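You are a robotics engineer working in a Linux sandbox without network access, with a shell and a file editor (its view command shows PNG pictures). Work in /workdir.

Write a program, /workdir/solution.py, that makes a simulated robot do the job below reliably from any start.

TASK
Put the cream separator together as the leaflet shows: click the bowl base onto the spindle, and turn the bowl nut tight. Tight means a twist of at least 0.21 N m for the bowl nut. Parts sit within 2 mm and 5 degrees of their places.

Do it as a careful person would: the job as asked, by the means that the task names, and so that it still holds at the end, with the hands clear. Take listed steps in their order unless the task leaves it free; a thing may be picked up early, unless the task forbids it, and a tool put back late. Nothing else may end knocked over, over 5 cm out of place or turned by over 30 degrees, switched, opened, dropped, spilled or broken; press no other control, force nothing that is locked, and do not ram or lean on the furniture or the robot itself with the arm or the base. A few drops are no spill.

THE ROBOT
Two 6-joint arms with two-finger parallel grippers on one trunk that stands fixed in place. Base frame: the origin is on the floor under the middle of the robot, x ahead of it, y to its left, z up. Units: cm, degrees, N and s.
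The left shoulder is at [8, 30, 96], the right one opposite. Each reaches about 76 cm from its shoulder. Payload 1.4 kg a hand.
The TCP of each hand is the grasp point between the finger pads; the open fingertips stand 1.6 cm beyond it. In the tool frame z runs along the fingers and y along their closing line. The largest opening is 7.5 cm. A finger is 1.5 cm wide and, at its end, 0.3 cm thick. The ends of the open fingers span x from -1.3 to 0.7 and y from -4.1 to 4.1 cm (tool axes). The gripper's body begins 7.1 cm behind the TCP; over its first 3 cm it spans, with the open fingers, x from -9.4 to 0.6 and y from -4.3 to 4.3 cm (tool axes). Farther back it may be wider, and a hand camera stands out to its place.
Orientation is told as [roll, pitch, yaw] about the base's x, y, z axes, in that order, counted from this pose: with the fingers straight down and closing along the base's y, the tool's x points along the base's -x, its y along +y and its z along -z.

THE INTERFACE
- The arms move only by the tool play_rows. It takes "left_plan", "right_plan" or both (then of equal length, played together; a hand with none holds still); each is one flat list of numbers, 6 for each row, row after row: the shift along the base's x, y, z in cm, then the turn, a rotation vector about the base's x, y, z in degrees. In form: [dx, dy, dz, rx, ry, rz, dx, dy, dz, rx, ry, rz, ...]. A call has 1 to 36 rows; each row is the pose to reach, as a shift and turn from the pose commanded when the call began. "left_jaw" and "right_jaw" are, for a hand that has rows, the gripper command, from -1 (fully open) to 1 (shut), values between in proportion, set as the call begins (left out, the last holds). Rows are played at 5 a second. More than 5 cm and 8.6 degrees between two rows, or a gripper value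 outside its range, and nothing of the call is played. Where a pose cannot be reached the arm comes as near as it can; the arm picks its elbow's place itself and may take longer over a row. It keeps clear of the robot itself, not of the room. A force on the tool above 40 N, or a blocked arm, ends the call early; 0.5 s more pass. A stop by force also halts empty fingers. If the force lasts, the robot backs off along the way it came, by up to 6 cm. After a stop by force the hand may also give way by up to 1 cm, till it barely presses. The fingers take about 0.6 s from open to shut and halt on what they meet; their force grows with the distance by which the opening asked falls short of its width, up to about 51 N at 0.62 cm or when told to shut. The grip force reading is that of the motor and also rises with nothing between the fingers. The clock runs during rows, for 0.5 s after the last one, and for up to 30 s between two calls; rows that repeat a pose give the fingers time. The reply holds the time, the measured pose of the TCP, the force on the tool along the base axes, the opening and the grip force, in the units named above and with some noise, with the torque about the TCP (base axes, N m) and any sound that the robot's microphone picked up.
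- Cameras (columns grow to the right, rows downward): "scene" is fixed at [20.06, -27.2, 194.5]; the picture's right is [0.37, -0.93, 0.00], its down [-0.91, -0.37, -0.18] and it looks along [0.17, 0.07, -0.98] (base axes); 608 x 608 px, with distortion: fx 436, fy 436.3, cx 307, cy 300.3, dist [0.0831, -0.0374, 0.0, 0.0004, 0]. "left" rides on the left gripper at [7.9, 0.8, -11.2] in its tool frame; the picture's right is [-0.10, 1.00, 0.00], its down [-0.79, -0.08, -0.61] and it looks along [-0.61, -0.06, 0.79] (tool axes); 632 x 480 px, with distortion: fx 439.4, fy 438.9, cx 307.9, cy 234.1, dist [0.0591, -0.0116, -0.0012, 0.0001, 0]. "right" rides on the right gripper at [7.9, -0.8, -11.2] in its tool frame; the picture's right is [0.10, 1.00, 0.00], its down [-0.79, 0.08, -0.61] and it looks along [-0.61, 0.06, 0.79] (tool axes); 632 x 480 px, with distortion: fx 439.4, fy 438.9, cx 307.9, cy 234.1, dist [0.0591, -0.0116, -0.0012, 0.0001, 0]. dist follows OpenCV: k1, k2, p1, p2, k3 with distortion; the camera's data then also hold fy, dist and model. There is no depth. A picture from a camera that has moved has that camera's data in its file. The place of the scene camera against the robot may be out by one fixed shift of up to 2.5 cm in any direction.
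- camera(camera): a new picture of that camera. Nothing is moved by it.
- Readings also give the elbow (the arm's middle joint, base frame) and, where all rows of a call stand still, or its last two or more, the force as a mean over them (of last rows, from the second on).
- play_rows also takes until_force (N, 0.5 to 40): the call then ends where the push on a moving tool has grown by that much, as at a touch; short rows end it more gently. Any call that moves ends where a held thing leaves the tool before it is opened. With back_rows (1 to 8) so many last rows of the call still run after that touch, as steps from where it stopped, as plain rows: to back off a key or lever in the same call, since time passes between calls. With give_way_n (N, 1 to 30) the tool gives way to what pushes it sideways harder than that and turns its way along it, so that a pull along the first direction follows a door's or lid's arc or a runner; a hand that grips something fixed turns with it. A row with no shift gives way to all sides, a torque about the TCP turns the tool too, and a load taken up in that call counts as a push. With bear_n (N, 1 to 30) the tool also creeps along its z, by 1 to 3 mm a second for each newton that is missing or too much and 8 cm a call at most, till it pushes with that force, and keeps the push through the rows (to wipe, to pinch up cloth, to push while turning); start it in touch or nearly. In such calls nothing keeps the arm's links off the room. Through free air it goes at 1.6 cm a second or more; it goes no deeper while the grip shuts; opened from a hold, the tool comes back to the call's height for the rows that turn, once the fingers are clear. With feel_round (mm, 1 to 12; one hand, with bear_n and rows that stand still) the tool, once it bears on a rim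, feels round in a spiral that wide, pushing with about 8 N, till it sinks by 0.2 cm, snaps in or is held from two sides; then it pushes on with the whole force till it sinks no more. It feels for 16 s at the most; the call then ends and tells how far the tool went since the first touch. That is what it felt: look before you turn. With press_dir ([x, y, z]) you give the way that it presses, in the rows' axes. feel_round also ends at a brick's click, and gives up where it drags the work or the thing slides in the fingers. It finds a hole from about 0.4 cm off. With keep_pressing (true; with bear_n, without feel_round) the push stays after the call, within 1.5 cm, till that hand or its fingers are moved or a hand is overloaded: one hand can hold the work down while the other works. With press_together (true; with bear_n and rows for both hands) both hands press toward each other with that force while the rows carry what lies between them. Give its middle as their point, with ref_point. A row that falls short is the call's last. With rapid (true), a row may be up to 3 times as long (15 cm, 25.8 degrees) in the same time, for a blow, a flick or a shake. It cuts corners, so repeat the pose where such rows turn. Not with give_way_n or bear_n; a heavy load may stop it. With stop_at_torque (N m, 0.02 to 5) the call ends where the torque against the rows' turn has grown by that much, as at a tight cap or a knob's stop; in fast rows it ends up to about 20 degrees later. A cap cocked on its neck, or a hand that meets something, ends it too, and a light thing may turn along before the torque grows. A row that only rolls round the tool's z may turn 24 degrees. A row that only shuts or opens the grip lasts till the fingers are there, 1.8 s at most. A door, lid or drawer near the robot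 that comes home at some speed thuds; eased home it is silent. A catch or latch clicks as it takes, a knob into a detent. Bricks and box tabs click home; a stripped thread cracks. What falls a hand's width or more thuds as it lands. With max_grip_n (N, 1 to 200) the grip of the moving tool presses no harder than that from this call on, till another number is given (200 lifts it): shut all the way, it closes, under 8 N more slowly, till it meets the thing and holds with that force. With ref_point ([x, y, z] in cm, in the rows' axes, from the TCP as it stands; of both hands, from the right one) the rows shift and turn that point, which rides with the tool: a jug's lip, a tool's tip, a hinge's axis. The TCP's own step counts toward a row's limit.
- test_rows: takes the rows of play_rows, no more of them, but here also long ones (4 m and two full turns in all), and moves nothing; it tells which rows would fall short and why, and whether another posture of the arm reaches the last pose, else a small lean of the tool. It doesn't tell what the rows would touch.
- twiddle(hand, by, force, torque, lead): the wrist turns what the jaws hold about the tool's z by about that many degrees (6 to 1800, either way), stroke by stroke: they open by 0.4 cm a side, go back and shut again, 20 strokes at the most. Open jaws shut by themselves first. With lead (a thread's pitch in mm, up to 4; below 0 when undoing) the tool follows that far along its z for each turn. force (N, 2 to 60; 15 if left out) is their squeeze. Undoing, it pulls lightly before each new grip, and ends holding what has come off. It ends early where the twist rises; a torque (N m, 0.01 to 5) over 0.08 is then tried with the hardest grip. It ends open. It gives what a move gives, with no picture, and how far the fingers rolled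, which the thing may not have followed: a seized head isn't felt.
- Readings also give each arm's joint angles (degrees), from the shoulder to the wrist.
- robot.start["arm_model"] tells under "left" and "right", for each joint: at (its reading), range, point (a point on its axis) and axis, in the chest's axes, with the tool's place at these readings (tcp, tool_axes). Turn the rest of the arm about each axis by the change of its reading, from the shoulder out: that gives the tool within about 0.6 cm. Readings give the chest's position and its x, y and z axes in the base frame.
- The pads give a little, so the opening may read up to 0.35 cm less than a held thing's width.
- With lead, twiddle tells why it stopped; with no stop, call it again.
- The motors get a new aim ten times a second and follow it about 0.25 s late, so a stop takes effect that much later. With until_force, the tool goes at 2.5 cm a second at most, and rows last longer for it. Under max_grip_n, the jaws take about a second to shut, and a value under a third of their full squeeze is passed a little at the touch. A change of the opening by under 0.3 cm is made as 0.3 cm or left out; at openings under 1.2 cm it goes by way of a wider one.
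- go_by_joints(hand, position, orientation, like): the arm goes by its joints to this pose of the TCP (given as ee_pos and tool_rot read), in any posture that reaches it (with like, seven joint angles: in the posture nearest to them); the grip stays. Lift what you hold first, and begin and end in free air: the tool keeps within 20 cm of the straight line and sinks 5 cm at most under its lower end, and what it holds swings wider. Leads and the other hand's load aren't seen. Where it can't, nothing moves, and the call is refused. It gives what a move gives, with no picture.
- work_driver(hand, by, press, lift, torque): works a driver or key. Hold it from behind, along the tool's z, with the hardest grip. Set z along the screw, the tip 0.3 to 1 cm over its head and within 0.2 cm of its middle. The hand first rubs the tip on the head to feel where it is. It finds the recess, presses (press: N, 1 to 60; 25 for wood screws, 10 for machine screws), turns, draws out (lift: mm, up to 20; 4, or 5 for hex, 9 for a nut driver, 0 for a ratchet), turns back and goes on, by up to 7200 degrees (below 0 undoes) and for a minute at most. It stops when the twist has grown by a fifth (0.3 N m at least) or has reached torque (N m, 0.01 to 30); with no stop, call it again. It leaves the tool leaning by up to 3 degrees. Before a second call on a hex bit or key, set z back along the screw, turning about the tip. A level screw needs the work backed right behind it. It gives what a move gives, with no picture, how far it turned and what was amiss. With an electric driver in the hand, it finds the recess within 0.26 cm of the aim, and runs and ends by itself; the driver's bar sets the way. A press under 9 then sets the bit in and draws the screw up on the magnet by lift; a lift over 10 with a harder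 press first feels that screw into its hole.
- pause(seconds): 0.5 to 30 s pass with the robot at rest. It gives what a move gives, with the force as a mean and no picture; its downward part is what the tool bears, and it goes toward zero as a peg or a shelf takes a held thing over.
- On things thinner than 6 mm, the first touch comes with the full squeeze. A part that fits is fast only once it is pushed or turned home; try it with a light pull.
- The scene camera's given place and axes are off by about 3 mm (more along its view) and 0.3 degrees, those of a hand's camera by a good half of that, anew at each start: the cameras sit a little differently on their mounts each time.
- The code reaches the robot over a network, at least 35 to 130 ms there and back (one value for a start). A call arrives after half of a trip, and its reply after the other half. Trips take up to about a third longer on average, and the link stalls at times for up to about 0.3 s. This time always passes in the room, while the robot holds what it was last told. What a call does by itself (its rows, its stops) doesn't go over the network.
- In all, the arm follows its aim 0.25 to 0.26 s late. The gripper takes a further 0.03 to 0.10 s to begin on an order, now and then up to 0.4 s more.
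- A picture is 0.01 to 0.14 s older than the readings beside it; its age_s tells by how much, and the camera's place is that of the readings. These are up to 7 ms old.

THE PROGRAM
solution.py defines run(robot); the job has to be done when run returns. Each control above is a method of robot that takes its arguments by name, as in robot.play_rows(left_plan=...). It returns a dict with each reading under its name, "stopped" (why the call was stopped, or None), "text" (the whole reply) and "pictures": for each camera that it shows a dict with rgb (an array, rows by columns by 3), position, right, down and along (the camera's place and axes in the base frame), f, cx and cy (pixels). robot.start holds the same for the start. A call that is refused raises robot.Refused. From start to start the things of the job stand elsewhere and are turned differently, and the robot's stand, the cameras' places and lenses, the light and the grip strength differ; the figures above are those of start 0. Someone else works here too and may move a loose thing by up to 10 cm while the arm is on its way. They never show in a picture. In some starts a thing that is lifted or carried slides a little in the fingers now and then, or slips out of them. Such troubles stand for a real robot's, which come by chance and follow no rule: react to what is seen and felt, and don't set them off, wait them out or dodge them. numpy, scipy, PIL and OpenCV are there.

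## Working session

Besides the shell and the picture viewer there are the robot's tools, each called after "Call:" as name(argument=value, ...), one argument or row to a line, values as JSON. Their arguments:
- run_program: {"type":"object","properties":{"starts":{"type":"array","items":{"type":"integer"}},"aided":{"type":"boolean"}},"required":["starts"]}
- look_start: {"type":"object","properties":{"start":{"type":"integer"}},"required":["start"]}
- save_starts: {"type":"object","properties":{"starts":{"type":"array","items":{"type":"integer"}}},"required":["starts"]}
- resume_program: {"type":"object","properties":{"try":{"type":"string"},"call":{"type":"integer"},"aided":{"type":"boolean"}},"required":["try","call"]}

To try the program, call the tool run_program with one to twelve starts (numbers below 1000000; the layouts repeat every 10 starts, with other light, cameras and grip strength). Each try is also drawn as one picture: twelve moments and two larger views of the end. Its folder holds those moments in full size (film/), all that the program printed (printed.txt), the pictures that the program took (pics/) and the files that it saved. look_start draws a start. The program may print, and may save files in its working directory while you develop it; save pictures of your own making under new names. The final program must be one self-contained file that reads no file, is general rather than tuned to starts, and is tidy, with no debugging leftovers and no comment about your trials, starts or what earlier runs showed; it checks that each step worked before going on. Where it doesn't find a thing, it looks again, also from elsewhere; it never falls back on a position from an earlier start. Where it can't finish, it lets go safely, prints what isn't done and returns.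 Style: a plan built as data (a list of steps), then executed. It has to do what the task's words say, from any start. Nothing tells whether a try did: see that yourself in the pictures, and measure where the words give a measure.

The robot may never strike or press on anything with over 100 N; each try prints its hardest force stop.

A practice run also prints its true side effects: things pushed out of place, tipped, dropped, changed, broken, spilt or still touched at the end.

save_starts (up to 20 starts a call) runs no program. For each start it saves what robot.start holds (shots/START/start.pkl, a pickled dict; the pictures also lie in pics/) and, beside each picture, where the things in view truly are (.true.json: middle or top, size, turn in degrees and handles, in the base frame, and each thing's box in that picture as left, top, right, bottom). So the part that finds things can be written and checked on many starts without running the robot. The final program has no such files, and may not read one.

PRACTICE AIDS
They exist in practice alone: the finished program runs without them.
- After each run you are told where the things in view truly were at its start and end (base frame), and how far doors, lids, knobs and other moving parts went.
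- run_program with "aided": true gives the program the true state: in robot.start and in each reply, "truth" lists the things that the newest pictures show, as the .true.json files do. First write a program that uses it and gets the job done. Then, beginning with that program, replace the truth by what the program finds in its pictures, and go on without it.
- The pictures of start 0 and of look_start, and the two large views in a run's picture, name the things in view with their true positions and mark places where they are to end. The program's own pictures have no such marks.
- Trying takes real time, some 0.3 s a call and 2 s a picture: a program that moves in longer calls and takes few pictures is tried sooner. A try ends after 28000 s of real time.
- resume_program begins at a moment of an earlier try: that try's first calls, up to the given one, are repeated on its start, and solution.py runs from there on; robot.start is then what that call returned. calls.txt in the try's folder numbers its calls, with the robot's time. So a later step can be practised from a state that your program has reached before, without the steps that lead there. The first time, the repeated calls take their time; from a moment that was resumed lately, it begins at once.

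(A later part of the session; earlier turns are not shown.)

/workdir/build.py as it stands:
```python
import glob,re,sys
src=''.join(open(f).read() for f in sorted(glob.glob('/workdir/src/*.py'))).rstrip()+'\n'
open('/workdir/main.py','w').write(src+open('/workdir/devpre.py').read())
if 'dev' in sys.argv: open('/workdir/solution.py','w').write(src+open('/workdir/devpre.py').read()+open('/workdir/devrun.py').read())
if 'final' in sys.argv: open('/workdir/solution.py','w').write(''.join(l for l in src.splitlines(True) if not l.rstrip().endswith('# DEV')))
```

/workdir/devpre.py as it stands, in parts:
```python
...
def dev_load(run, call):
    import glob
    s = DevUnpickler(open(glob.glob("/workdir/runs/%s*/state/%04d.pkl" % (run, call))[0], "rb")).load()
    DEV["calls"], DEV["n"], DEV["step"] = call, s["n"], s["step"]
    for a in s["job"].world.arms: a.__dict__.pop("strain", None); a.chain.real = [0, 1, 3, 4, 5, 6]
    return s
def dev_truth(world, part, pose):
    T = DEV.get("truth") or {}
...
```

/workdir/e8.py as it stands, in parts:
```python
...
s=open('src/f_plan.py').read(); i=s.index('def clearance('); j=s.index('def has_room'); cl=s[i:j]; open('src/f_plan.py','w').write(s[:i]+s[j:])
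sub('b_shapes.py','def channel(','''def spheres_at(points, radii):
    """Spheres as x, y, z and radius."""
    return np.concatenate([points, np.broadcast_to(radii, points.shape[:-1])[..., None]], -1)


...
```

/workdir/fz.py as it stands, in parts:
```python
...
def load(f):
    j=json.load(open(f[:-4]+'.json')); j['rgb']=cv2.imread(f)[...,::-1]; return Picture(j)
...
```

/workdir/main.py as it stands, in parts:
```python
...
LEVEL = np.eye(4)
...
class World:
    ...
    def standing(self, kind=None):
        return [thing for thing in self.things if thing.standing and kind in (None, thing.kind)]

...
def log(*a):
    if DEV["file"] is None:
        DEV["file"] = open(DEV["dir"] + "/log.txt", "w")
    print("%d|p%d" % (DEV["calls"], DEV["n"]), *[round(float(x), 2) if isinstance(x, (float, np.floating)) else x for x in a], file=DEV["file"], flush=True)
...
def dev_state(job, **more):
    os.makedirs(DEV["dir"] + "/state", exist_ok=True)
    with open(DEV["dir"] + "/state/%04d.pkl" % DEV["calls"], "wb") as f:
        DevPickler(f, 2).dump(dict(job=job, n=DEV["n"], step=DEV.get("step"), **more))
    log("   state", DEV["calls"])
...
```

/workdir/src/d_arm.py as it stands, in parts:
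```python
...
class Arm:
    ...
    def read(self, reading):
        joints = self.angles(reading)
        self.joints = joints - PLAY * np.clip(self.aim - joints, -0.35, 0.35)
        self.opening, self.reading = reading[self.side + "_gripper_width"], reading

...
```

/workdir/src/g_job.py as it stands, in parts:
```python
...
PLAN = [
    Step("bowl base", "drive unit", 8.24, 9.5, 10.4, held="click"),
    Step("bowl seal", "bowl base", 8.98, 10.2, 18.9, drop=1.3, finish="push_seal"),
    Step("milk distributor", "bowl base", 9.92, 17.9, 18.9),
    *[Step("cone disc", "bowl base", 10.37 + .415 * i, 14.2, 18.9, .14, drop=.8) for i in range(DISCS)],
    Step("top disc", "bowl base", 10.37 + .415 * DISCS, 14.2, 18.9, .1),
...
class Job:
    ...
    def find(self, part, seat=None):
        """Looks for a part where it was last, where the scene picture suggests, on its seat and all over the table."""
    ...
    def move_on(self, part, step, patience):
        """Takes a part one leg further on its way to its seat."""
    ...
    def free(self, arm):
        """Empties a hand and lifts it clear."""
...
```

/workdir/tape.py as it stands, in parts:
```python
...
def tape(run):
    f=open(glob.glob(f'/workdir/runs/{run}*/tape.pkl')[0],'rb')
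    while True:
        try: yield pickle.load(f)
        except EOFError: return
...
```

```bash
cd /workdir; ls runs/032_start95/state runs/032_start100/state; grep -n -E "DROP|RESULT|spot askew|state|PICK|ASIDE" runs/032_start95/log.txt | cut -c1-220 | head -40;  grep -n -E "DROP|RESULT|spot askew|state|PICK|ASIDE" runs/032_start100/log.txt | cut -c1-220 | head -40
```

```text
runs/032_start100/state:
0093.pkl
0113.pkl
0150.pkl
0174.pkl
0299.pkl
0365.pkl

runs/032_start95/state:
0039.pkl
0051.pkl
0073.pkl
0095.pkl
0113.pkl
0135.pkl
0153.pkl
0243.pkl
0249.pkl
0261.pkl
0307.pkl
0334.pkl
0362.pkl
0389.pkl
0420.pkl
0447.pkl
0470.pkl
0482.pkl
0571.pkl
0583.pkl
0608.pkl
0609.pkl
73:38|p15 DROP cone disc [45.59 -5.29 87.24] 11.26
74:39|p15    state 39
106:51|p20   spot askew cone disc [ 39.64 -21.37  74.  ] 0.57 (array([ 39.47, -21.24,  74.75]), np.float64(174.78885450297497), 18.362688657010644) {'name': 'cone disc', 'centre': [48.6, 5.8, 76.7], 'size': [5.0, 5.0, 1.
107:51|p20    state 51
109:51|p20 PICK cone disc ('left', 50, 0, np.float64(45.26716484430892), Grip(width=4.96, low=np.float64(-0.7491733498829998), depth=0.9, aside=0, gap=0.9, slack=0.9, force=15, pitch=40, swing=0, sag=0, wobble=7, rise=np
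148:73|p26   spot askew cone disc [ 39.64 -21.38  74.  ] 0.57 (array([ 39.47, -21.26,  74.75]), np.float64(174.8878440677152), 17.029857255229985) {'name': 'cone disc', 'centre': [48.6, 5.8, 76.7], 'size': [5.0, 5.0, 1.3
149:73|p26    state 73
151:73|p26 PICK cone disc ('left', 50, 0, np.float64(43.947565274418935), Grip(width=4.96, low=np.float64(-0.7492044366174411), depth=0.9, aside=0, gap=0.9, slack=0.9, force=15, pitch=40, swing=0, sag=0, wobble=7, rise=n
190:95|p32   spot askew cone disc [ 39.65 -21.38  74.  ] 0.55 (array([ 39.47, -21.26,  74.77]), np.float64(174.95941247391775), 25.149498019988403) {'name': 'cone disc', 'centre': [48.6, 5.8, 76.7], 'size': [5.0, 5.0, 1.
191:95|p32    state 95
193:95|p32 PICK cone disc ('right', 50, 0, np.float64(-34.47961703240151), Grip(width=4.96, low=np.float64(-0.3492265416482776), depth=0.9, aside=0, gap=0.9, slack=0.9, force=15, pitch=40, swing=0, sag=0, wobble=7, rise=
230:113|p38   spot askew cone disc [ 39.67 -21.38  74.  ] 0.56 (array([ 39.49, -21.27,  74.77]), np.float64(174.99521884870572), 16.764750438124604) {'name': 'cone disc', 'centre': [48.6, 5.8, 76.7], 'size': [5.0, 5.0, 1
231:113|p38    state 113
233:113|p38 PICK cone disc ('left', 50, 0, np.float64(43.66760768433642), Grip(width=4.96, low=np.float64(-0.7492374843505365), depth=0.9, aside=0, gap=0.9, slack=0.9, force=15, pitch=40, swing=0, sag=0, wobble=7, rise=n
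272:135|p44   spot askew cone disc [ 39.66 -21.38  74.  ] 0.6 (array([ 39.5 , -21.27,  74.74]), np.float64(174.69568252507992), 14.181898825134683) {'name': 'cone disc', 'centre': [48.6, 5.8, 76.7], 'size': [5.0, 5.0, 1.
273:135|p44    state 135
275:135|p44 PICK cone disc ('right', 50, 0, np.float64(-30.437694186993326), Grip(width=4.96, low=np.float64(-0.34914354697004973), depth=0.9, aside=0, gap=0.9, slack=0.9, force=15, pitch=40, swing=0, sag=0, wobble=7, ri
312:153|p50   spot askew cone disc [ 39.65 -21.4   74.  ] 0.58 (array([ 39.47, -21.29,  74.77]), np.float64(175.08806051926794), 22.84418870027958) {'name': 'cone disc', 'centre': [48.6, 5.8, 76.7], 'size': [5.0, 5.0, 1.
313:153|p50    state 153
315:153|p50 PICK cone disc ('left', 50, 0, np.float64(49.7757025555602), Grip(width=4.96, low=np.float64(-0.7492654950205138), depth=0.9, aside=0, gap=0.9, slack=0.9, force=15, pitch=40, swing=0, sag=0, wobble=7, rise=np
326:164|p52 ASIDE cone disc [50.46 36.   74.  ] pitch -75 swing 105.0 lean 55.52 drop 5.52 cost 12.38
362:183|p58   spot askew cone disc [48.37 41.22 74.  ] 0.44 (array([47.99, 41.47, 74.66]), np.float64(177.70629334713288), 25.103649362324894) {'name': 'cone disc', 'centre': [48.6, 5.8, 76.7], 'size': [5.0, 5.0, 1.3], '
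390:191|p62   spot askew cone disc [48.1  41.69 74.  ] 0.42 (array([47.91, 41.44, 74.78]), np.float64(172.3551407482847), 6.922778547992725) {'name': 'cone disc', 'centre': [48.6, 5.8, 76.7], 'size': [5.0, 5.0, 1.3], 'ya
417:199|p66   spot askew cone disc [50.46 36.   74.  ] 0.32 (array([47.82, 41.16, 75.4 ]), np.float64(156.1529084647784), 51.971762108023) {'name': 'cone disc', 'centre': [48.6, 5.8, 76.7], 'size': [5.0, 5.0, 1.3], 'yaw'
471:226|p78 RESULT cone disc False False 6
485:240|p80 DROP cone disc [ 47.41 -16.    84.13] 105.68
486:243|p80    state 243
497:249|p84    state 249
498:249|p84 RESULT cone disc True False 0
511:260|p86 DROP tank stopper [ 63.56 -25.    89.54] 8.06
513:261|p86    state 261
546:273|p91   spot askew tank stopper [ 67.92 -23.36  74.  ] 0.42 (array([ 65.83, -24.56,  74.92]), np.float64(86.33094326304006), 16.07747888783135) None
573:281|p95   spot askew tank stopper [ 74.95 -52.61  74.  ] 0 False None
603:290|p99   spot askew tank stopper [49.24 41.48 74.  ] 0 False None
631:299|p103   spot askew tank stopper [ 72.25 -50.8   74.67] 0 False None
657:307|p107   spot askew tank stopper [ 63.55 -24.94  74.  ] 0.61 (array([ 65.29, -24.35,  74.98]), np.float64(78.60254326413003), 10.207545792186643) None
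658:307|p107    state 307
660:307|p107 PICK tank stopper ('right', 40, 0, np.float64(5.079336674044498), Grip(width=2.22, low=np.float64(0.4030581758269898), depth=0.9, aside=0, gap=0.9, slack=0.9, force=200, pitch=45, swing=0, sag=0, wobble=7, r
670:316|p109 ASIDE tank stopper [ 48.46 -38.    74.  ] pitch 50 swing -60.0 lean 74.61 drop 0.0 cost 28.66
706:334|p115   spot askew tank stopper [ 50.16 -43.33  74.  ] 0.74 (array([ 49.66, -41.71,  74.85]), np.float64(85.50123879759836), -71.09527322218777) None
141:74|p23 ASIDE milk float [ 44.91 -48.    74.  ] pitch 35 swing -15.0 lean 8.22 drop 0.0 cost 0.92
156:92|p26 DROP cone disc [ 39.99 -23.2   91.22] 7.53
157:93|p26    state 93
189:105|p31   spot askew cone disc [ 44.98 -47.39  74.  ] 0.34 (array([ 45.13, -48.17,  75.41]), np.float64(7.946627209174059), -72.13926486732352) {'name': 'cone disc', 'centre': [39.1, -15.4, 76.7], 'size': [5.0, 5.0, 
216:113|p35   spot askew cone disc [ 45.41 -24.29  74.  ] 0.55 (array([ 45.01, -23.83,  74.77]), np.float64(176.3779922803106), 20.186874044993814) {'name': 'cone disc', 'centre': [39.1, -15.4, 76.7], 'size': [5.0, 5.0, 
217:113|p35    state 113
219:113|p35 PICK cone disc ('right', 30, 0, np.float64(-48.78115562812144), Grip(width=4.96, low=np.float64(-0.34960050730330994), depth=0.9, aside=0, gap=0.9, slack=0.9, force=15, pitch=40, swing=0, sag=0, wobble=7, ris
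231:124|p38 ASIDE cone disc [ 38.91 -56.    74.  ] pitch 35 swing 15.0 lean 175.14 drop 0.0 cost 26.38
266:142|p44   spot askew cone disc [ 44.99 -47.45  74.  ] 0.31 (array([ 45.04, -48.14,  75.58]), np.float64(8.071956455034357), -90.88497878789954) {'name': 'cone disc', 'centre': [39.1, -15.4, 76.7], 'size': [5.0, 5.0, 
292:150|p48   spot askew cone disc [ 39.6 -56.4  74. ] 0.56 (array([ 39.08, -56.31,  74.64]), np.float64(174.46768300075033), -27.85181740847775) {'name': 'cone disc', 'centre': [39.1, -15.4, 76.7], 'size': [5.0, 5.0, 1.
293:150|p48    state 150
295:150|p48 PICK cone disc ('right', 50, 0, np.float64(55.6484676815885), Grip(width=4.96, low=np.float64(-0.7490683958764804), depth=0.9, aside=0, gap=0.9, slack=0.9, force=15, pitch=40, swing=0, sag=0, wobble=7, rise=n
332:166|p54   spot askew cone disc [ 44.86 -47.64  74.  ] 0.36 (array([ 45.1 , -47.91,  75.38]), np.float64(4.397910432232954), 82.31672964843263) {'name': 'cone disc', 'centre': [39.1, -15.4, 76.7], 'size': [5.0, 5.0, 1
358:174|p58   spot askew cone disc [ 39.57 -56.39  74.  ] 0.54 (array([ 39.08, -56.31,  74.63]), np.float64(178.01921079297992), -60.46327673838934) {'name': 'cone disc', 'centre': [39.1, -15.4, 76.7], 'size': [5.0, 5.0,
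359:174|p58    state 174
361:174|p58 PICK cone disc ('right', 50, 0, np.float64(38.007393726578215), Grip(width=4.96, low=np.float64(-0.7498804944701227), depth=0.9, aside=0, gap=0.9, slack=0.9, force=15, pitch=40, swing=0, sag=0, wobble=7, rise
370:183|p60 ASIDE cone disc [32.91 14.   74.  ] pitch -70 swing 105.0 lean 60.16 drop 4.63 cost 13.08
374:187|p60 ASIDE cone disc [32.91 14.   74.  ] pitch -70 swing 105.0 lean 60.16 drop 4.63 cost 13.08
377:190|p60 ASIDE cone disc [32.91 14.   74.  ] pitch -70 swing 105.0 lean 60.16 drop 4.63 cost 13.08
380:193|p60 ASIDE cone disc [32.91 14.   74.  ] pitch -70 swing 105.0 lean 60.16 drop 4.63 cost 13.08
416:211|p65   spot askew cone disc [ 44.96 -47.44  74.  ] 0.31 (array([ 45.11, -48.  ,  75.64]), np.float64(5.845332216597609), -10.545402221956127) {'name': 'cone disc', 'centre': [39.1, -15.4, 76.7], 'size': [5.0, 5.0,
444:223|p69   spot askew cone disc [ 30.26 -20.5   74.  ] 0.45 (array([ 30.62, -22.31,  76.37]), np.float64(16.706089126114335), -113.5615455909452) {'name': 'cone disc', 'centre': [39.1, -15.4, 76.7], 'size': [5.0, 5.0,
474:231|p73   spot askew cone disc [ 74.34 -14.26  74.  ] 0.37 (array([ 70.89, -18.43,  75.35]), np.float64(151.40371319445967), 176.65289162345675) {'name': 'cone disc', 'centre': [39.1, -15.4, 76.7], 'size': [5.0, 5.0,
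502:240|p77   spot askew cone disc [33.86 13.58 74.  ] 0.13 (array([31.33,  8.63, 77.16]), np.float64(119.16149822141347), 85.18081941323474) {'name': 'cone disc', 'centre': [39.1, -15.4, 76.7], 'size': [5.0, 5.0, 1.3], 
562:266|p89 RESULT cone disc False False 3
598:296|p94 DROP top disc [ 35.18 -37.6   83.81] 99.36
600:299|p94    state 299
633:311|p99   spot askew top disc [ 44.76 -47.33  74.  ] 0.16 (array([ 40.14, -47.18,  76.68]), np.float64(123.43367428697506), 173.22992483030922) None
659:319|p103   spot askew top disc [ 33.61 -47.37  74.  ] 0.15 (array([ 32.6 , -49.13,  79.12]), np.float64(121.36856407402344), 107.06139735597459) None
686:327|p107   spot askew top disc [ 23.44 -84.15  74.  ] 0.15 (array([ 18.96, -82.82,  76.2 ]), np.float64(89.160785492559), -121.52965329829837) None
712:335|p111   spot askew top disc [ 35.24 -37.58  74.  ] 0.16 (array([ 41.1 , -34.08,  75.49]), np.float64(122.11986678117594), 172.7710056333012) None
769:364|p123 RESULT top disc False False 0
771:365|p123    state 365
```

```bash
cd /workdir; cp cfg.py cfg_inject.py; cat > cfg.py <<'EOF'
STEPS=[]
RESUME=("032_start95",51)
def resume(robot,job,s):
    w=job.world; part=[t for t in w.standing() if t.askew][0]
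    step=replace([s for s in PLAN if s.kind==part.kind][0],onto="drive unit"); legs=0
    for attempt in range(4):
        try:
            if not (part.standing and part.seen):
                job.find(part); dev_state(job)
            if not part.askew: break
            legs+=1; job.move_on(part,step,1)
        except Exception as t:
            log("TROUBLE",t,"" if isinstance(t,Trouble) else traceback.format_exc()); print(t)
            for a in w.arms: job.free(a)
            if "not to be found" in str(t) or "no grip" in str(t) or not isinstance(t,Trouble): break
    log("RESULT",part.standing,part.askew,legs); print("standing",part.standing,"askew",part.askew,"legs",legs)
    return 99
EOF
python3 build.py dev
```

```text
(no output)
```

Call:
resume_program(
  try="032_start95",
  call=51,
  aided=true,
)

```text
start 95: the program ran to its end; ended at 186 s after 19 calls; force stops 0; side effects: none; picture: runs/033_start95/film.png
truly, at the start (base frame, cm): bowl seal middle [42.3, -37.2, 76.2], turned -93.0 degrees; milk distributor middle [43.1, -19.2, 76.7], turned -88.0 degrees; cone disc middle [40.8, 22.4, 76.7], turned -92.0 degrees; cone disc middle [40.6, 14.2, 76.7], turned -92.0 degrees; cone disc middle [40.4, 6.0, 76.7], turned -92.0 degrees; cone disc middle [40.2, -2.2, 76.7], turned -92.0 degrees; cone disc middle [49.0, 22.2, 76.7], turned -92.0 degrees; cone disc middle [48.8, 14.0, 76.7], turned -92.0 degrees; cone disc middle [48.6, 5.8, 76.7], turned -92.0 degrees; top disc middle [48.4, -2.4, 77.6], turned -92.0 degrees; bowl hood middle [44.0, -48.4, 77.6], turned -99.0 degrees; bowl guard middle [54.9, -26.8, 76.7], turned -112.0 degrees; skim spout middle [63.4, 6.8, 75.2], turned 77.0 degrees; cream spout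 middle [77.2, -23.6, 75.2], turned -67.0 degrees; float chamber middle [57.0, -42.5, 76.2], turned -94.0 degrees; milk float middle [62.4, -57.4, 75.0], turned -57.0 degrees
truly, at the end (base frame, cm): bowl seal middle [42.3, -37.2, 76.2], turned -93.0 degrees; milk distributor middle [44.5, -14.5, 76.7], turned -171.0 degrees; cone disc middle [40.8, 22.4, 76.7], turned -92.0 degrees; cone disc middle [40.6, 14.2, 76.7], turned -92.0 degrees; cone disc middle [40.4, 6.0, 76.7], turned -92.0 degrees; cone disc middle [38.7, -22.2, 74.7], turned 38.0 degrees; cone disc middle [49.0, 22.2, 76.7], turned -92.0 degrees; cone disc middle [48.8, 14.0, 76.7], turned -92.0 degrees; cone disc middle [48.6, 5.8, 76.7], turned -92.0 degrees; top disc middle [48.4, -2.4, 77.6], turned -91.0 degrees; bowl hood middle [44.0, -48.4, 77.6], turned -99.0 degrees; bowl guard middle [54.9, -26.8, 76.7], turned -112.0 degrees; skim spout middle [63.4, 6.8, 75.2], turned 77.0 degrees; cream spout middle [77.2, -23.6, 75.2], turned -67.0 degrees; float chamber middle [57.0, -42.5, 76.2], turned -94.0 degrees; milk float middle [62.4, -57.4, 75.0], turned -57.0 degrees
standing True askew False legs 1
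all done
real 58 cpu 15 calls 70 pics 25
```

```bash
cd /workdir; cut -c1-250 runs/033_start95/log.txt | grep -v -E "route|settle"; ls runs/033_start95/dev runs/033_start95/pics
```

```text
51|p20   pick up milk distributor 720 353 0.0
51|p20 PICK milk distributor ('right', 20, 0, np.float64(88.06779605680612), Grip(width=2.36, low=np.float64(2.6), depth=0.9, aside=0, gap=0.9, slack=0.9, force=200, pitch=40, swing=0, sag=0, wobble=7, rise=np.float64(4.800000000000006), waist=3.6, o
55|p21   look right jump [-0.03  0.06 -0.04 -0.25  0.09  0.22] dist79 top91 skim25 base78 disc49 peg92 disc86 unit67
55|p21   aim 0 0.05
56|p21    trim [ 0.01  0.12 -0.05] err [ 0.03 -0.33  0.43 -0.48  0.24  0.25]
58|p21   shut [ 0.04  0.02 -0.19] 2.25 51.4
60|p21   nudged askew cone disc [-0.81 -0.52  0.04 -2.48  3.11 -0.09] 0.11 0.58
60|p22   look right jump [-0.01  0.01 -0.03 -0.06  0.05  0.02] top82 skim11 base77 disc57 peg92 disc54 disc69 unit62
60|p22   load 0.79 moved [-0.02 -0.03  0.05  0.27 -0.02 -0.1 ] tilt 0.19 opening 2.25
60|p22 ASIDE milk distributor [ 44.46 -14.    74.  ] pitch 20 swing -0.0 lean 0.37 drop 0.0 cost 0.0
63|p23   look right jump [ 0.04 -0.01 -0.01  0.05 -0.   -0.01] top87 guar97 crea77 peg91 disc74 peg62 tank66 unit64
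66|p23 FIND milk distributor [ 44.45 -14.01  74.  ] True
68|p24   look right jump [ 0.01  0.03 -0.01  0.01 -0.02  0.02] top76 guar92 base93 peg76 disc92 disc80 peg85 disc75 peg77 unit66
68|p24   spot milk distributor [ 44.46 -14.02  74.  ] [ 44.26 -14.06  74.  ] 0.8
69|p25   look right jump [ 0.    0.01  0.   -0.   -0.    0.01] dist76 top78 guar94 base93 peg76 disc94 disc79 peg76 disc74 peg68 unit67
69|p25    state 69
69|p25 RESULT True False 1
70|p25    state 70
runs/033_start95/dev:
021.jpg
022.jpg
023.jpg
024.jpg
025.jpg

runs/033_start95/pics:
069_right.json
069_right.png
074_right.json
074_right.png
080_right.json
080_right.png
084_right.json
084_right.png
090_right.json
090_right.png
091_right.json
091_right.png
```

View /workdir/runs/033_start95/film.png

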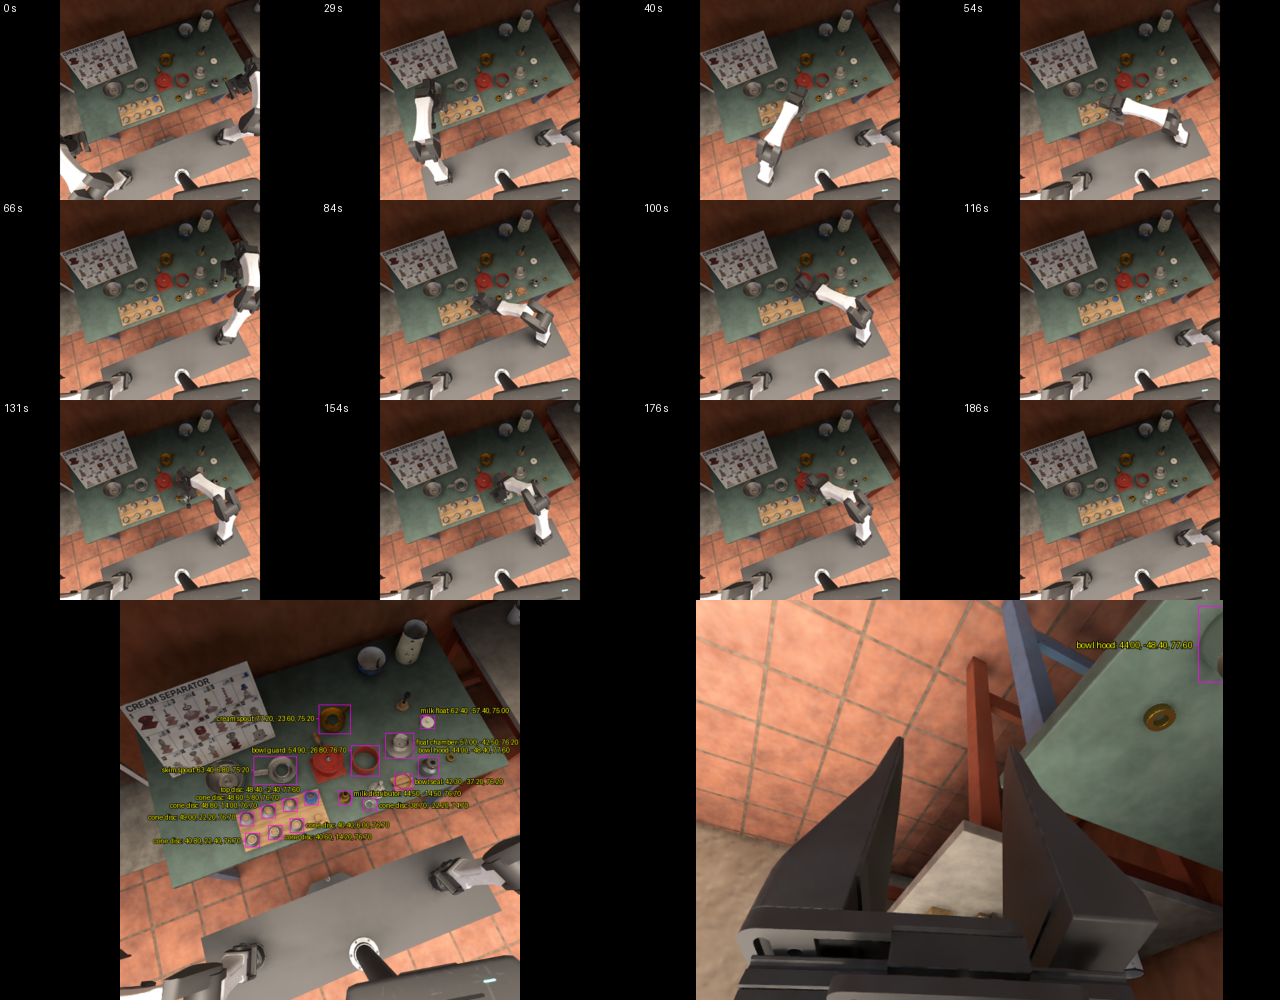

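```bash
cd /workdir; python3 - <<'EOF'
s=open('devpre.py').read()
s=s.replace('''    return s
def dev_truth''','''    for t in s["job"].world.things:
        if np.array_equal(t.lie, LEVEL): t.lie = LEVEL
    return s
def dev_truth''')
open('devpre.py','w').write(s)
EOF
python3 build.py dev
```

```text
(no output)
```

Call:
resume_program(
  try="032_start95",
  call=51,
  aided=true,
)

```text
start 95: the program ran to its end; ended at 246 s after 47 calls; force stops 2, the hardest at 44 N; side effects: none; picture: runs/034_start95/film.png
truly, at the start (base frame, cm): bowl seal middle [42.3, -37.2, 76.2], turned -93.0 degrees; milk distributor middle [43.1, -19.2, 76.7], turned -88.0 degrees; cone disc middle [40.8, 22.4, 76.7], turned -92.0 degrees; cone disc middle [40.6, 14.2, 76.7], turned -92.0 degrees; cone disc middle [40.4, 6.0, 76.7], turned -92.0 degrees; cone disc middle [40.2, -2.2, 76.7], turned -92.0 degrees; cone disc middle [49.0, 22.2, 76.7], turned -92.0 degrees; cone disc middle [48.8, 14.0, 76.7], turned -92.0 degrees; cone disc middle [48.6, 5.8, 76.7], turned -92.0 degrees; top disc middle [48.4, -2.4, 77.6], turned -92.0 degrees; bowl hood middle [44.0, -48.4, 77.6], turned -99.0 degrees; bowl guard middle [54.9, -26.8, 76.7], turned -112.0 degrees; skim spout middle [63.4, 6.8, 75.2], turned 77.0 degrees; cream spout middle [77.2, -23.6, 75.2], turned -67.0 degrees; float chamber middle [57.0, -42.5, 76.2], turned -94.0 degrees; milk float middle [62.4, -57.4, 75.0], turned -57.0 degrees
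truly, at the end (base frame, cm): bowl seal middle [42.3, -37.2, 76.2], turned -93.0 degrees; milk distributor middle [42.5, -18.8, 76.7], turned -87.0 degrees; cone disc middle [40.8, 22.4, 76.7], turned -92.0 degrees; cone disc middle [40.6, 14.2, 76.7], turned -92.0 degrees; cone disc middle [40.4, 6.0, 76.7], turned -92.0 degrees; cone disc middle [46.9, -12.3, 74.7], turned -170.0 degrees; cone disc middle [49.0, 22.2, 76.7], turned -92.0 degrees; cone disc middle [48.8, 14.0, 76.7], turned -92.0 degrees; cone disc middle [48.6, 5.8, 76.7], turned -92.0 degrees; top disc middle [48.4, -2.4, 77.6], turned -91.0 degrees; bowl hood middle [44.0, -48.4, 77.6], turned -99.0 degrees; bowl guard middle [54.9, -26.8, 76.7], turned -112.0 degrees; skim spout middle [63.4, 6.8, 75.2], turned 77.0 degrees; cream spout middle [77.2, -23.6, 75.2], turned -67.0 degrees; float chamber middle [57.0, -42.5, 76.2], turned -94.0 degrees; milk float middle [62.4, -57.4, 75.0], turned -57.0 degrees
stopped in row 3 (right hand): the force on the tool passed its limit at 44 N (the readings are from after the stop); the commanded pose is now the measured one
standing True askew False legs 1
all done
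real 121 cpu 15 calls 98 pics 28
```

```bash
cd /workdir; cut -c1-250 runs/034_start95/log.txt | grep -v -E "route|settle"; ls runs/034_start95/dev; cat raw.py
```

```text
51|p20   pick up cone disc 720 15 23.37
51|p20 PICK cone disc ('right', -30, 0, np.float64(48.68145402416735), Grip(width=4.96, low=np.float64(-0.7491733498829998), depth=0.9, aside=0, gap=0.9, slack=0.9, force=15, pitch=40, swing=0, sag=0, wobble=7, rise=np.float64(3.424057427773252), wai
55|p21   look right jump [-0.02  0.06 -0.07  0.11  0.06 -0.01] dist79 guar100 base81 disc67
55|p21   aim 0 0.15
57|p22   look right jump [-0.03  0.01 -0.    0.02 -0.02 -0.  ] dist79 guar100 base83 disc68
57|p22   aim 1 0.06
58|p22    trim [-0.15  0.04 -0.06] err [ 0.02  0.12 -0.39  0.17  0.25  0.13]
60|p22   shut [-0.18 -0.06 -0.32] 4.9 15.0
62|p22   nudged milk distributor [-0.64  0.38  0.   -0.   -0.    0.  ] 0.16 0.71
62|p23   look right jump [-0.03 -0.01 -0.02  0.01  0.04 -0.03] dist71 guar100 base87
62|p23   load 0.73 moved [ 0.13  0.02  0.11 -4.97  3.99 -3.12] tilt 177.94 opening 4.88
62|p23 ASIDE cone disc [ 46.46 -12.    74.  ] pitch 55 swing -45.0 lean 95.07 drop 0.0 cost 21.09
72|p24   look right jump [-0.05 -0.06  0.35 -0.42 -0.57 -0.15] guar71 crea57 stop66 unit46
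73|p24    STOPPED stopped in row 3 (right hand): the force on the tool passed its limit at 44 N (the readings are from after the stop); the commanded pose is now the measured one
73|p24     []
73|p24 TROUBLE stopped in row 3 (right hand): the force on the tool passed its limit at 44 N (the readings are from after the stop); the commanded pose is now the measured one 
74|p24 ASIDE cone disc [ 46.46 -12.    74.  ] pitch 55 swing -45.0 lean 95.07 drop 0.0 cost 21.09
77|p24    STOPPED stopped in row 9 (right hand): the force on the tool passed its limit at 41 N (the readings are from after the stop); the commanded pose is now the measured one
77|p24     []
78|p24 ASIDE cone disc [ 46.46 -12.    74.  ] pitch 55 swing -45.0 lean 95.07 drop 0.0 cost 21.09
88|p24   again 0.13 0.55
88|p25   look right jump [ 0.1   0.16 -0.32  0.26  0.22  0.27] guar76 skim75 stop72 unit44
89|p25    state 89
91|p25   rolled [ 0.09 -0.28 -0.23  0.48  0.2   0.21] 4.9 [-0.3, -1.2, 1.7]
92|p25   nudged skim spout [ 0.34 -0.08  0.   -0.   -0.   -0.  ] 0.53 0.78
92|p26   look right jump [-0.07  0.05 -0.06  0.04  0.05  0.09] dist62 top65 guar83 skim77 crea76 unit45
94|p26 FIND cone disc [ 46.45 -12.    74.  ] True
96|p27   look right jump [ 0.02  0.   -0.04 -0.07 -0.02  0.02] dist60 top80 guar97 skim69 peg81 disc84 disc74 peg60 disc75 unit61
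96|p27   spot cone disc [ 46.45 -12.01  74.  ] [ 46.65 -11.97  74.  ] 0.88
97|p28   look right jump [ 0.01 -0.   -0.   -0.02 -0.01 -0.02] dist66 top80 guar97 skim70 disc87 peg82 disc86 disc78 peg63 disc76 unit66
97|p28    state 97
97|p28 RESULT True False 1
98|p28    state 98
021.jpg
022.jpg
023.jpg
024.jpg
025.jpg
026.jpg
027.jpg
028.jpg
# raw.py RUN cols scale nums... : centre crops of the run's own pictures
import sys,cv2,numpy as np
from fz import shots
run,cols,sc=sys.argv[1],int(sys.argv[2]),float(sys.argv[3]); nums=list(map(int,sys.argv[4:])); F=dict(shots(run)); ims=[]
for n in nums:
    im=cv2.imread(F[n])[::-1,::-1][0:330,140:500]; im=cv2.resize(im,None,fx=sc,fy=sc,interpolation=cv2.INTER_AREA); cv2.putText(im,str(n),(3,14),0,.5,(0,255,255),1); ims.append(im)
ims+=[ims[0]*0]*(-len(ims)%cols); cv2.imwrite('v/t.jpg',np.vstack([np.hstack(ims[i:i+cols]) for i in range(0,len(ims),cols)]))
```

```bash
cd /workdir; cat tape.py; python3 - <<'EOF'
import pickle,numpy as np
np.set_printoptions(precision=1,suppress=True,linewidth=200)
f=open('runs/034_start95/tape.pkl','rb')
while True:
    try: n,name,kw,r=pickle.load(f)
    except EOFError: break
    if 62<=n<=92 and name!='camera': print(n,name,len(kw.get('right_plan',[]))//6,r['right_ee_pos'],r['right_tool_rot'],np.array(r['right_joint angles'])[[0,1,3,4,5,6]],r['right_ft_force'],r['right_torque'],(r['stopped'] or '')[:30])
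EOF
python3 - <<'EOF'
import cv2,numpy as np
ims=[cv2.resize(cv2.imread('/workdir/runs/034_start95/dev/%03d.jpg'%n)[::-1,::-1],None,fx=.5,fy=.5,interpolation=cv2.INTER_AREA) for n in (23,24,25,26)]
cv2.imwrite('/workdir/v/t.jpg',np.vstack([np.hstack(ims[:2]),np.hstack(ims[2:])]))
EOF
```

```text
import pickle,glob,sys
def tape(run):
    f=open(glob.glob(f'/workdir/runs/{run}*/tape.pkl')[0],'rb')
    while True:
        try: yield pickle.load(f)
        except EOFError: return
if __name__=='__main__':
    for n,name,kw,r in tape(sys.argv[1]):
        if str(n) in sys.argv[2:]: print(n,name,{k:(len(v)//6 if isinstance(v,list) and 'plan' in k else v) for k,v in kw.items()},r['stopped'],'\n'.join(l for l in r['text'].splitlines() if not l.startswith(('left','chest'))))
63 play_rows 31 [50.74, -13.88, 82.67] [3.7, -55.5, -24.7] [ 30.1  32.1 114.9 -10.  129.4  36.8] [-3.7, -0.5, 5.6] [0.1, -0.06, 0.1] 
64 play_rows 8 [50.6, -13.76, 82.37] [3.0, -60.1, -26.7] [ 32.2  33.8 116.1 -14.6 135.6  37.6] [-11.2, -2.4, 13.9] [0.19, -0.19, 0.21] 
65 play_rows 9 [50.65, -13.84, 82.3] [4.0, -59.9, -27.5] [ 31.9  33.8 116.5 -15.2 135.   37.7] [-16.9, -2.3, 18.9] [0.3, -0.31, 0.32] 
66 play_rows 9 [50.67, -13.86, 82.26] [3.9, -59.6, -27.5] [ 31.8  33.8 116.2 -14.6 134.9  37.9] [-21.4, -0.8, 21.3] [0.32, -0.32, 0.38] 
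67 play_rows 9 [50.67, -13.85, 82.21] [4.5, -59.8, -28.1] [ 31.9  33.9 116.5 -15.3 135.   37.9] [-22.0, -0.8, 21.8] [0.37, -0.38, 0.4] 
68 play_rows 9 [50.68, -13.86, 82.2] [5.5, -59.6, -28.7] [ 31.6  33.6 116.9 -15.8 134.3  37.9] [-22.1, -2.1, 21.7] [0.35, -0.33, 0.38] 
69 play_rows 9 [50.69, -13.84, 82.21] [4.7, -59.5, -28.2] [ 31.7  33.8 116.4 -14.9 134.6  38.1] [-22.7, -1.7, 21.8] [0.35, -0.39, 0.38] 
70 play_rows 9 [50.69, -13.83, 82.19] [5.0, -59.6, -28.3] [ 31.7  33.7 116.6 -15.3 134.5  38. ] [-23.2, -3.7, 23.2] [0.35, -0.35, 0.39] 
71 play_rows 9 [50.69, -13.83, 82.2] [4.9, -59.2, -28.3] [ 31.7  33.7 116.2 -14.5 134.3  38.3] [-21.8, -2.4, 23.0] [0.37, -0.38, 0.39] 
73 play_rows 6 [50.5, -13.98, 82.46] [2.9, -60.6, -27.5] [ 32.3  33.7 116.4 -14.5 136.6  38.1] [-0.7, 0.6, 0.6] [0.0, -0.02, -0.01] stopped in row 3 (right hand):
74 play_rows 3 [50.61, -13.76, 82.23] [4.8, -59.6, -28.4] [ 31.9  33.8 116.4 -14.8 134.9  38.3] [-13.7, 0.5, 10.2] [0.2, -0.28, 0.21] 
75 play_rows 4 [50.79, -13.97, 82.32] [7.1, -53.2, -26.5] [ 28.8  31.7 115.4 -10.  125.7  37.4] [-16.4, -2.2, 13.0] [0.26, -0.34, 0.23] 
76 play_rows 8 [50.65, -13.73, 81.99] [5.3, -57.8, -27.9] [ 31.2  33.6 116.1 -13.6 132.5  38.4] [-28.0, -3.5, 27.8] [0.45, -0.51, 0.46] 
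77 play_rows 9 [50.46, -13.87, 82.29] [3.6, -58.7, -27.1] [ 31.7  33.3 116.1 -13.1 134.2  38.3] [-0.8, 0.2, 0.3] [-0.03, -0.01, 0.02] stopped in row 9 (right hand):
78 play_rows 3 [50.95, -13.25, 81.05] [10.4, -55.5, -31.1] [ 30.3  34.7 116.2 -15.3 128.7  39.6] [-2.7, -0.5, 1.3] [0.0, 0.0, 0.01] 
79 play_rows 3 [51.21, -13.53, 79.74] [10.7, -50.7, -29.1] [ 27.9  35.9 114.8 -13.2 122.4  39. ] [-3.7, -0.4, 0.3] [-0.02, -0.07, -0.02] 
80 play_rows 8 [51.08, -12.86, 77.65] [12.6, -51.6, -31.1] [ 29.   39.7 115.6 -18.6 123.7  40.3] [0.7, -0.1, 1.1] [-0.02, 0.02, 0.03] 
81 play_rows 9 [50.66, -12.55, 77.86] [10.6, -52.4, -28.8] [ 30.   39.2 116.  -18.2 124.7  39.4] [0.6, 1.1, 1.1] [0.0, 0.03, 0.01] 
82 play_rows 9 [50.44, -12.32, 78.33] [9.6, -52.8, -27.5] [ 30.5  38.4 116.1 -17.6 125.3  38.9] [0.2, 0.6, 1.4] [-0.01, 0.03, 0.04] 
83 play_rows 9 [50.34, -12.16, 78.47] [8.8, -52.9, -26.7] [ 30.9  38.2 115.9 -17.  125.7  38.8] [0.0, -0.7, 0.6] [-0.03, 0.0, 0.02] 
84 play_rows 9 [50.18, -12.24, 78.59] [8.5, -53.1, -26.5] [ 31.   37.8 116.4 -17.  126.   38.7] [-0.5, -0.9, 0.3] [-0.03, 0.06, 0.05] 
85 play_rows 9 [50.19, -12.37, 78.73] [7.6, -53.2, -25.9] [ 31.   37.7 116.1 -16.3 126.3  38.5] [0.4, 0.2, 0.3] [-0.02, 0.04, 0.04] 
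86 play_rows 9 [50.08, -12.39, 78.55] [7.1, -53.2, -25.6] [ 31.1  37.9 116.1 -16.2 126.6  38.6] [0.5, -0.4, -0.4] [-0.03, 0.04, 0.04] 
87 play_rows 9 [49.98, -12.5, 78.71] [6.7, -53.2, -25.4] [ 31.2  37.5 116.2 -15.8 126.8  38.6] [0.6, -0.1, 0.1] [-0.03, 0.02, -0.01] 
89 play_rows 5 [50.06, -12.59, 77.26] [7.3, -53.5, -26.1] [ 31.   40.1 116.7 -19.4 126.9  38.6] [-0.8, 0.1, 0.5] [0.01, 0.03, -0.02] 
90 play_rows 2 [50.05, -12.56, 77.25] [7.5, -53.5, -26.3] [ 31.   40.1 116.7 -19.4 126.9  38.8] [-1.4, -0.3, 1.8] [0.01, 0.01, 0.04] 
91 play_rows 21 [45.99, -12.03, 75.87] [2.7, -34.8, -23.6] [ 29.7  38.9 109.8   6.6 115.4  46.9] [-0.3, -1.2, 1.7] [-0.09, 0.0, -0.01] 
```

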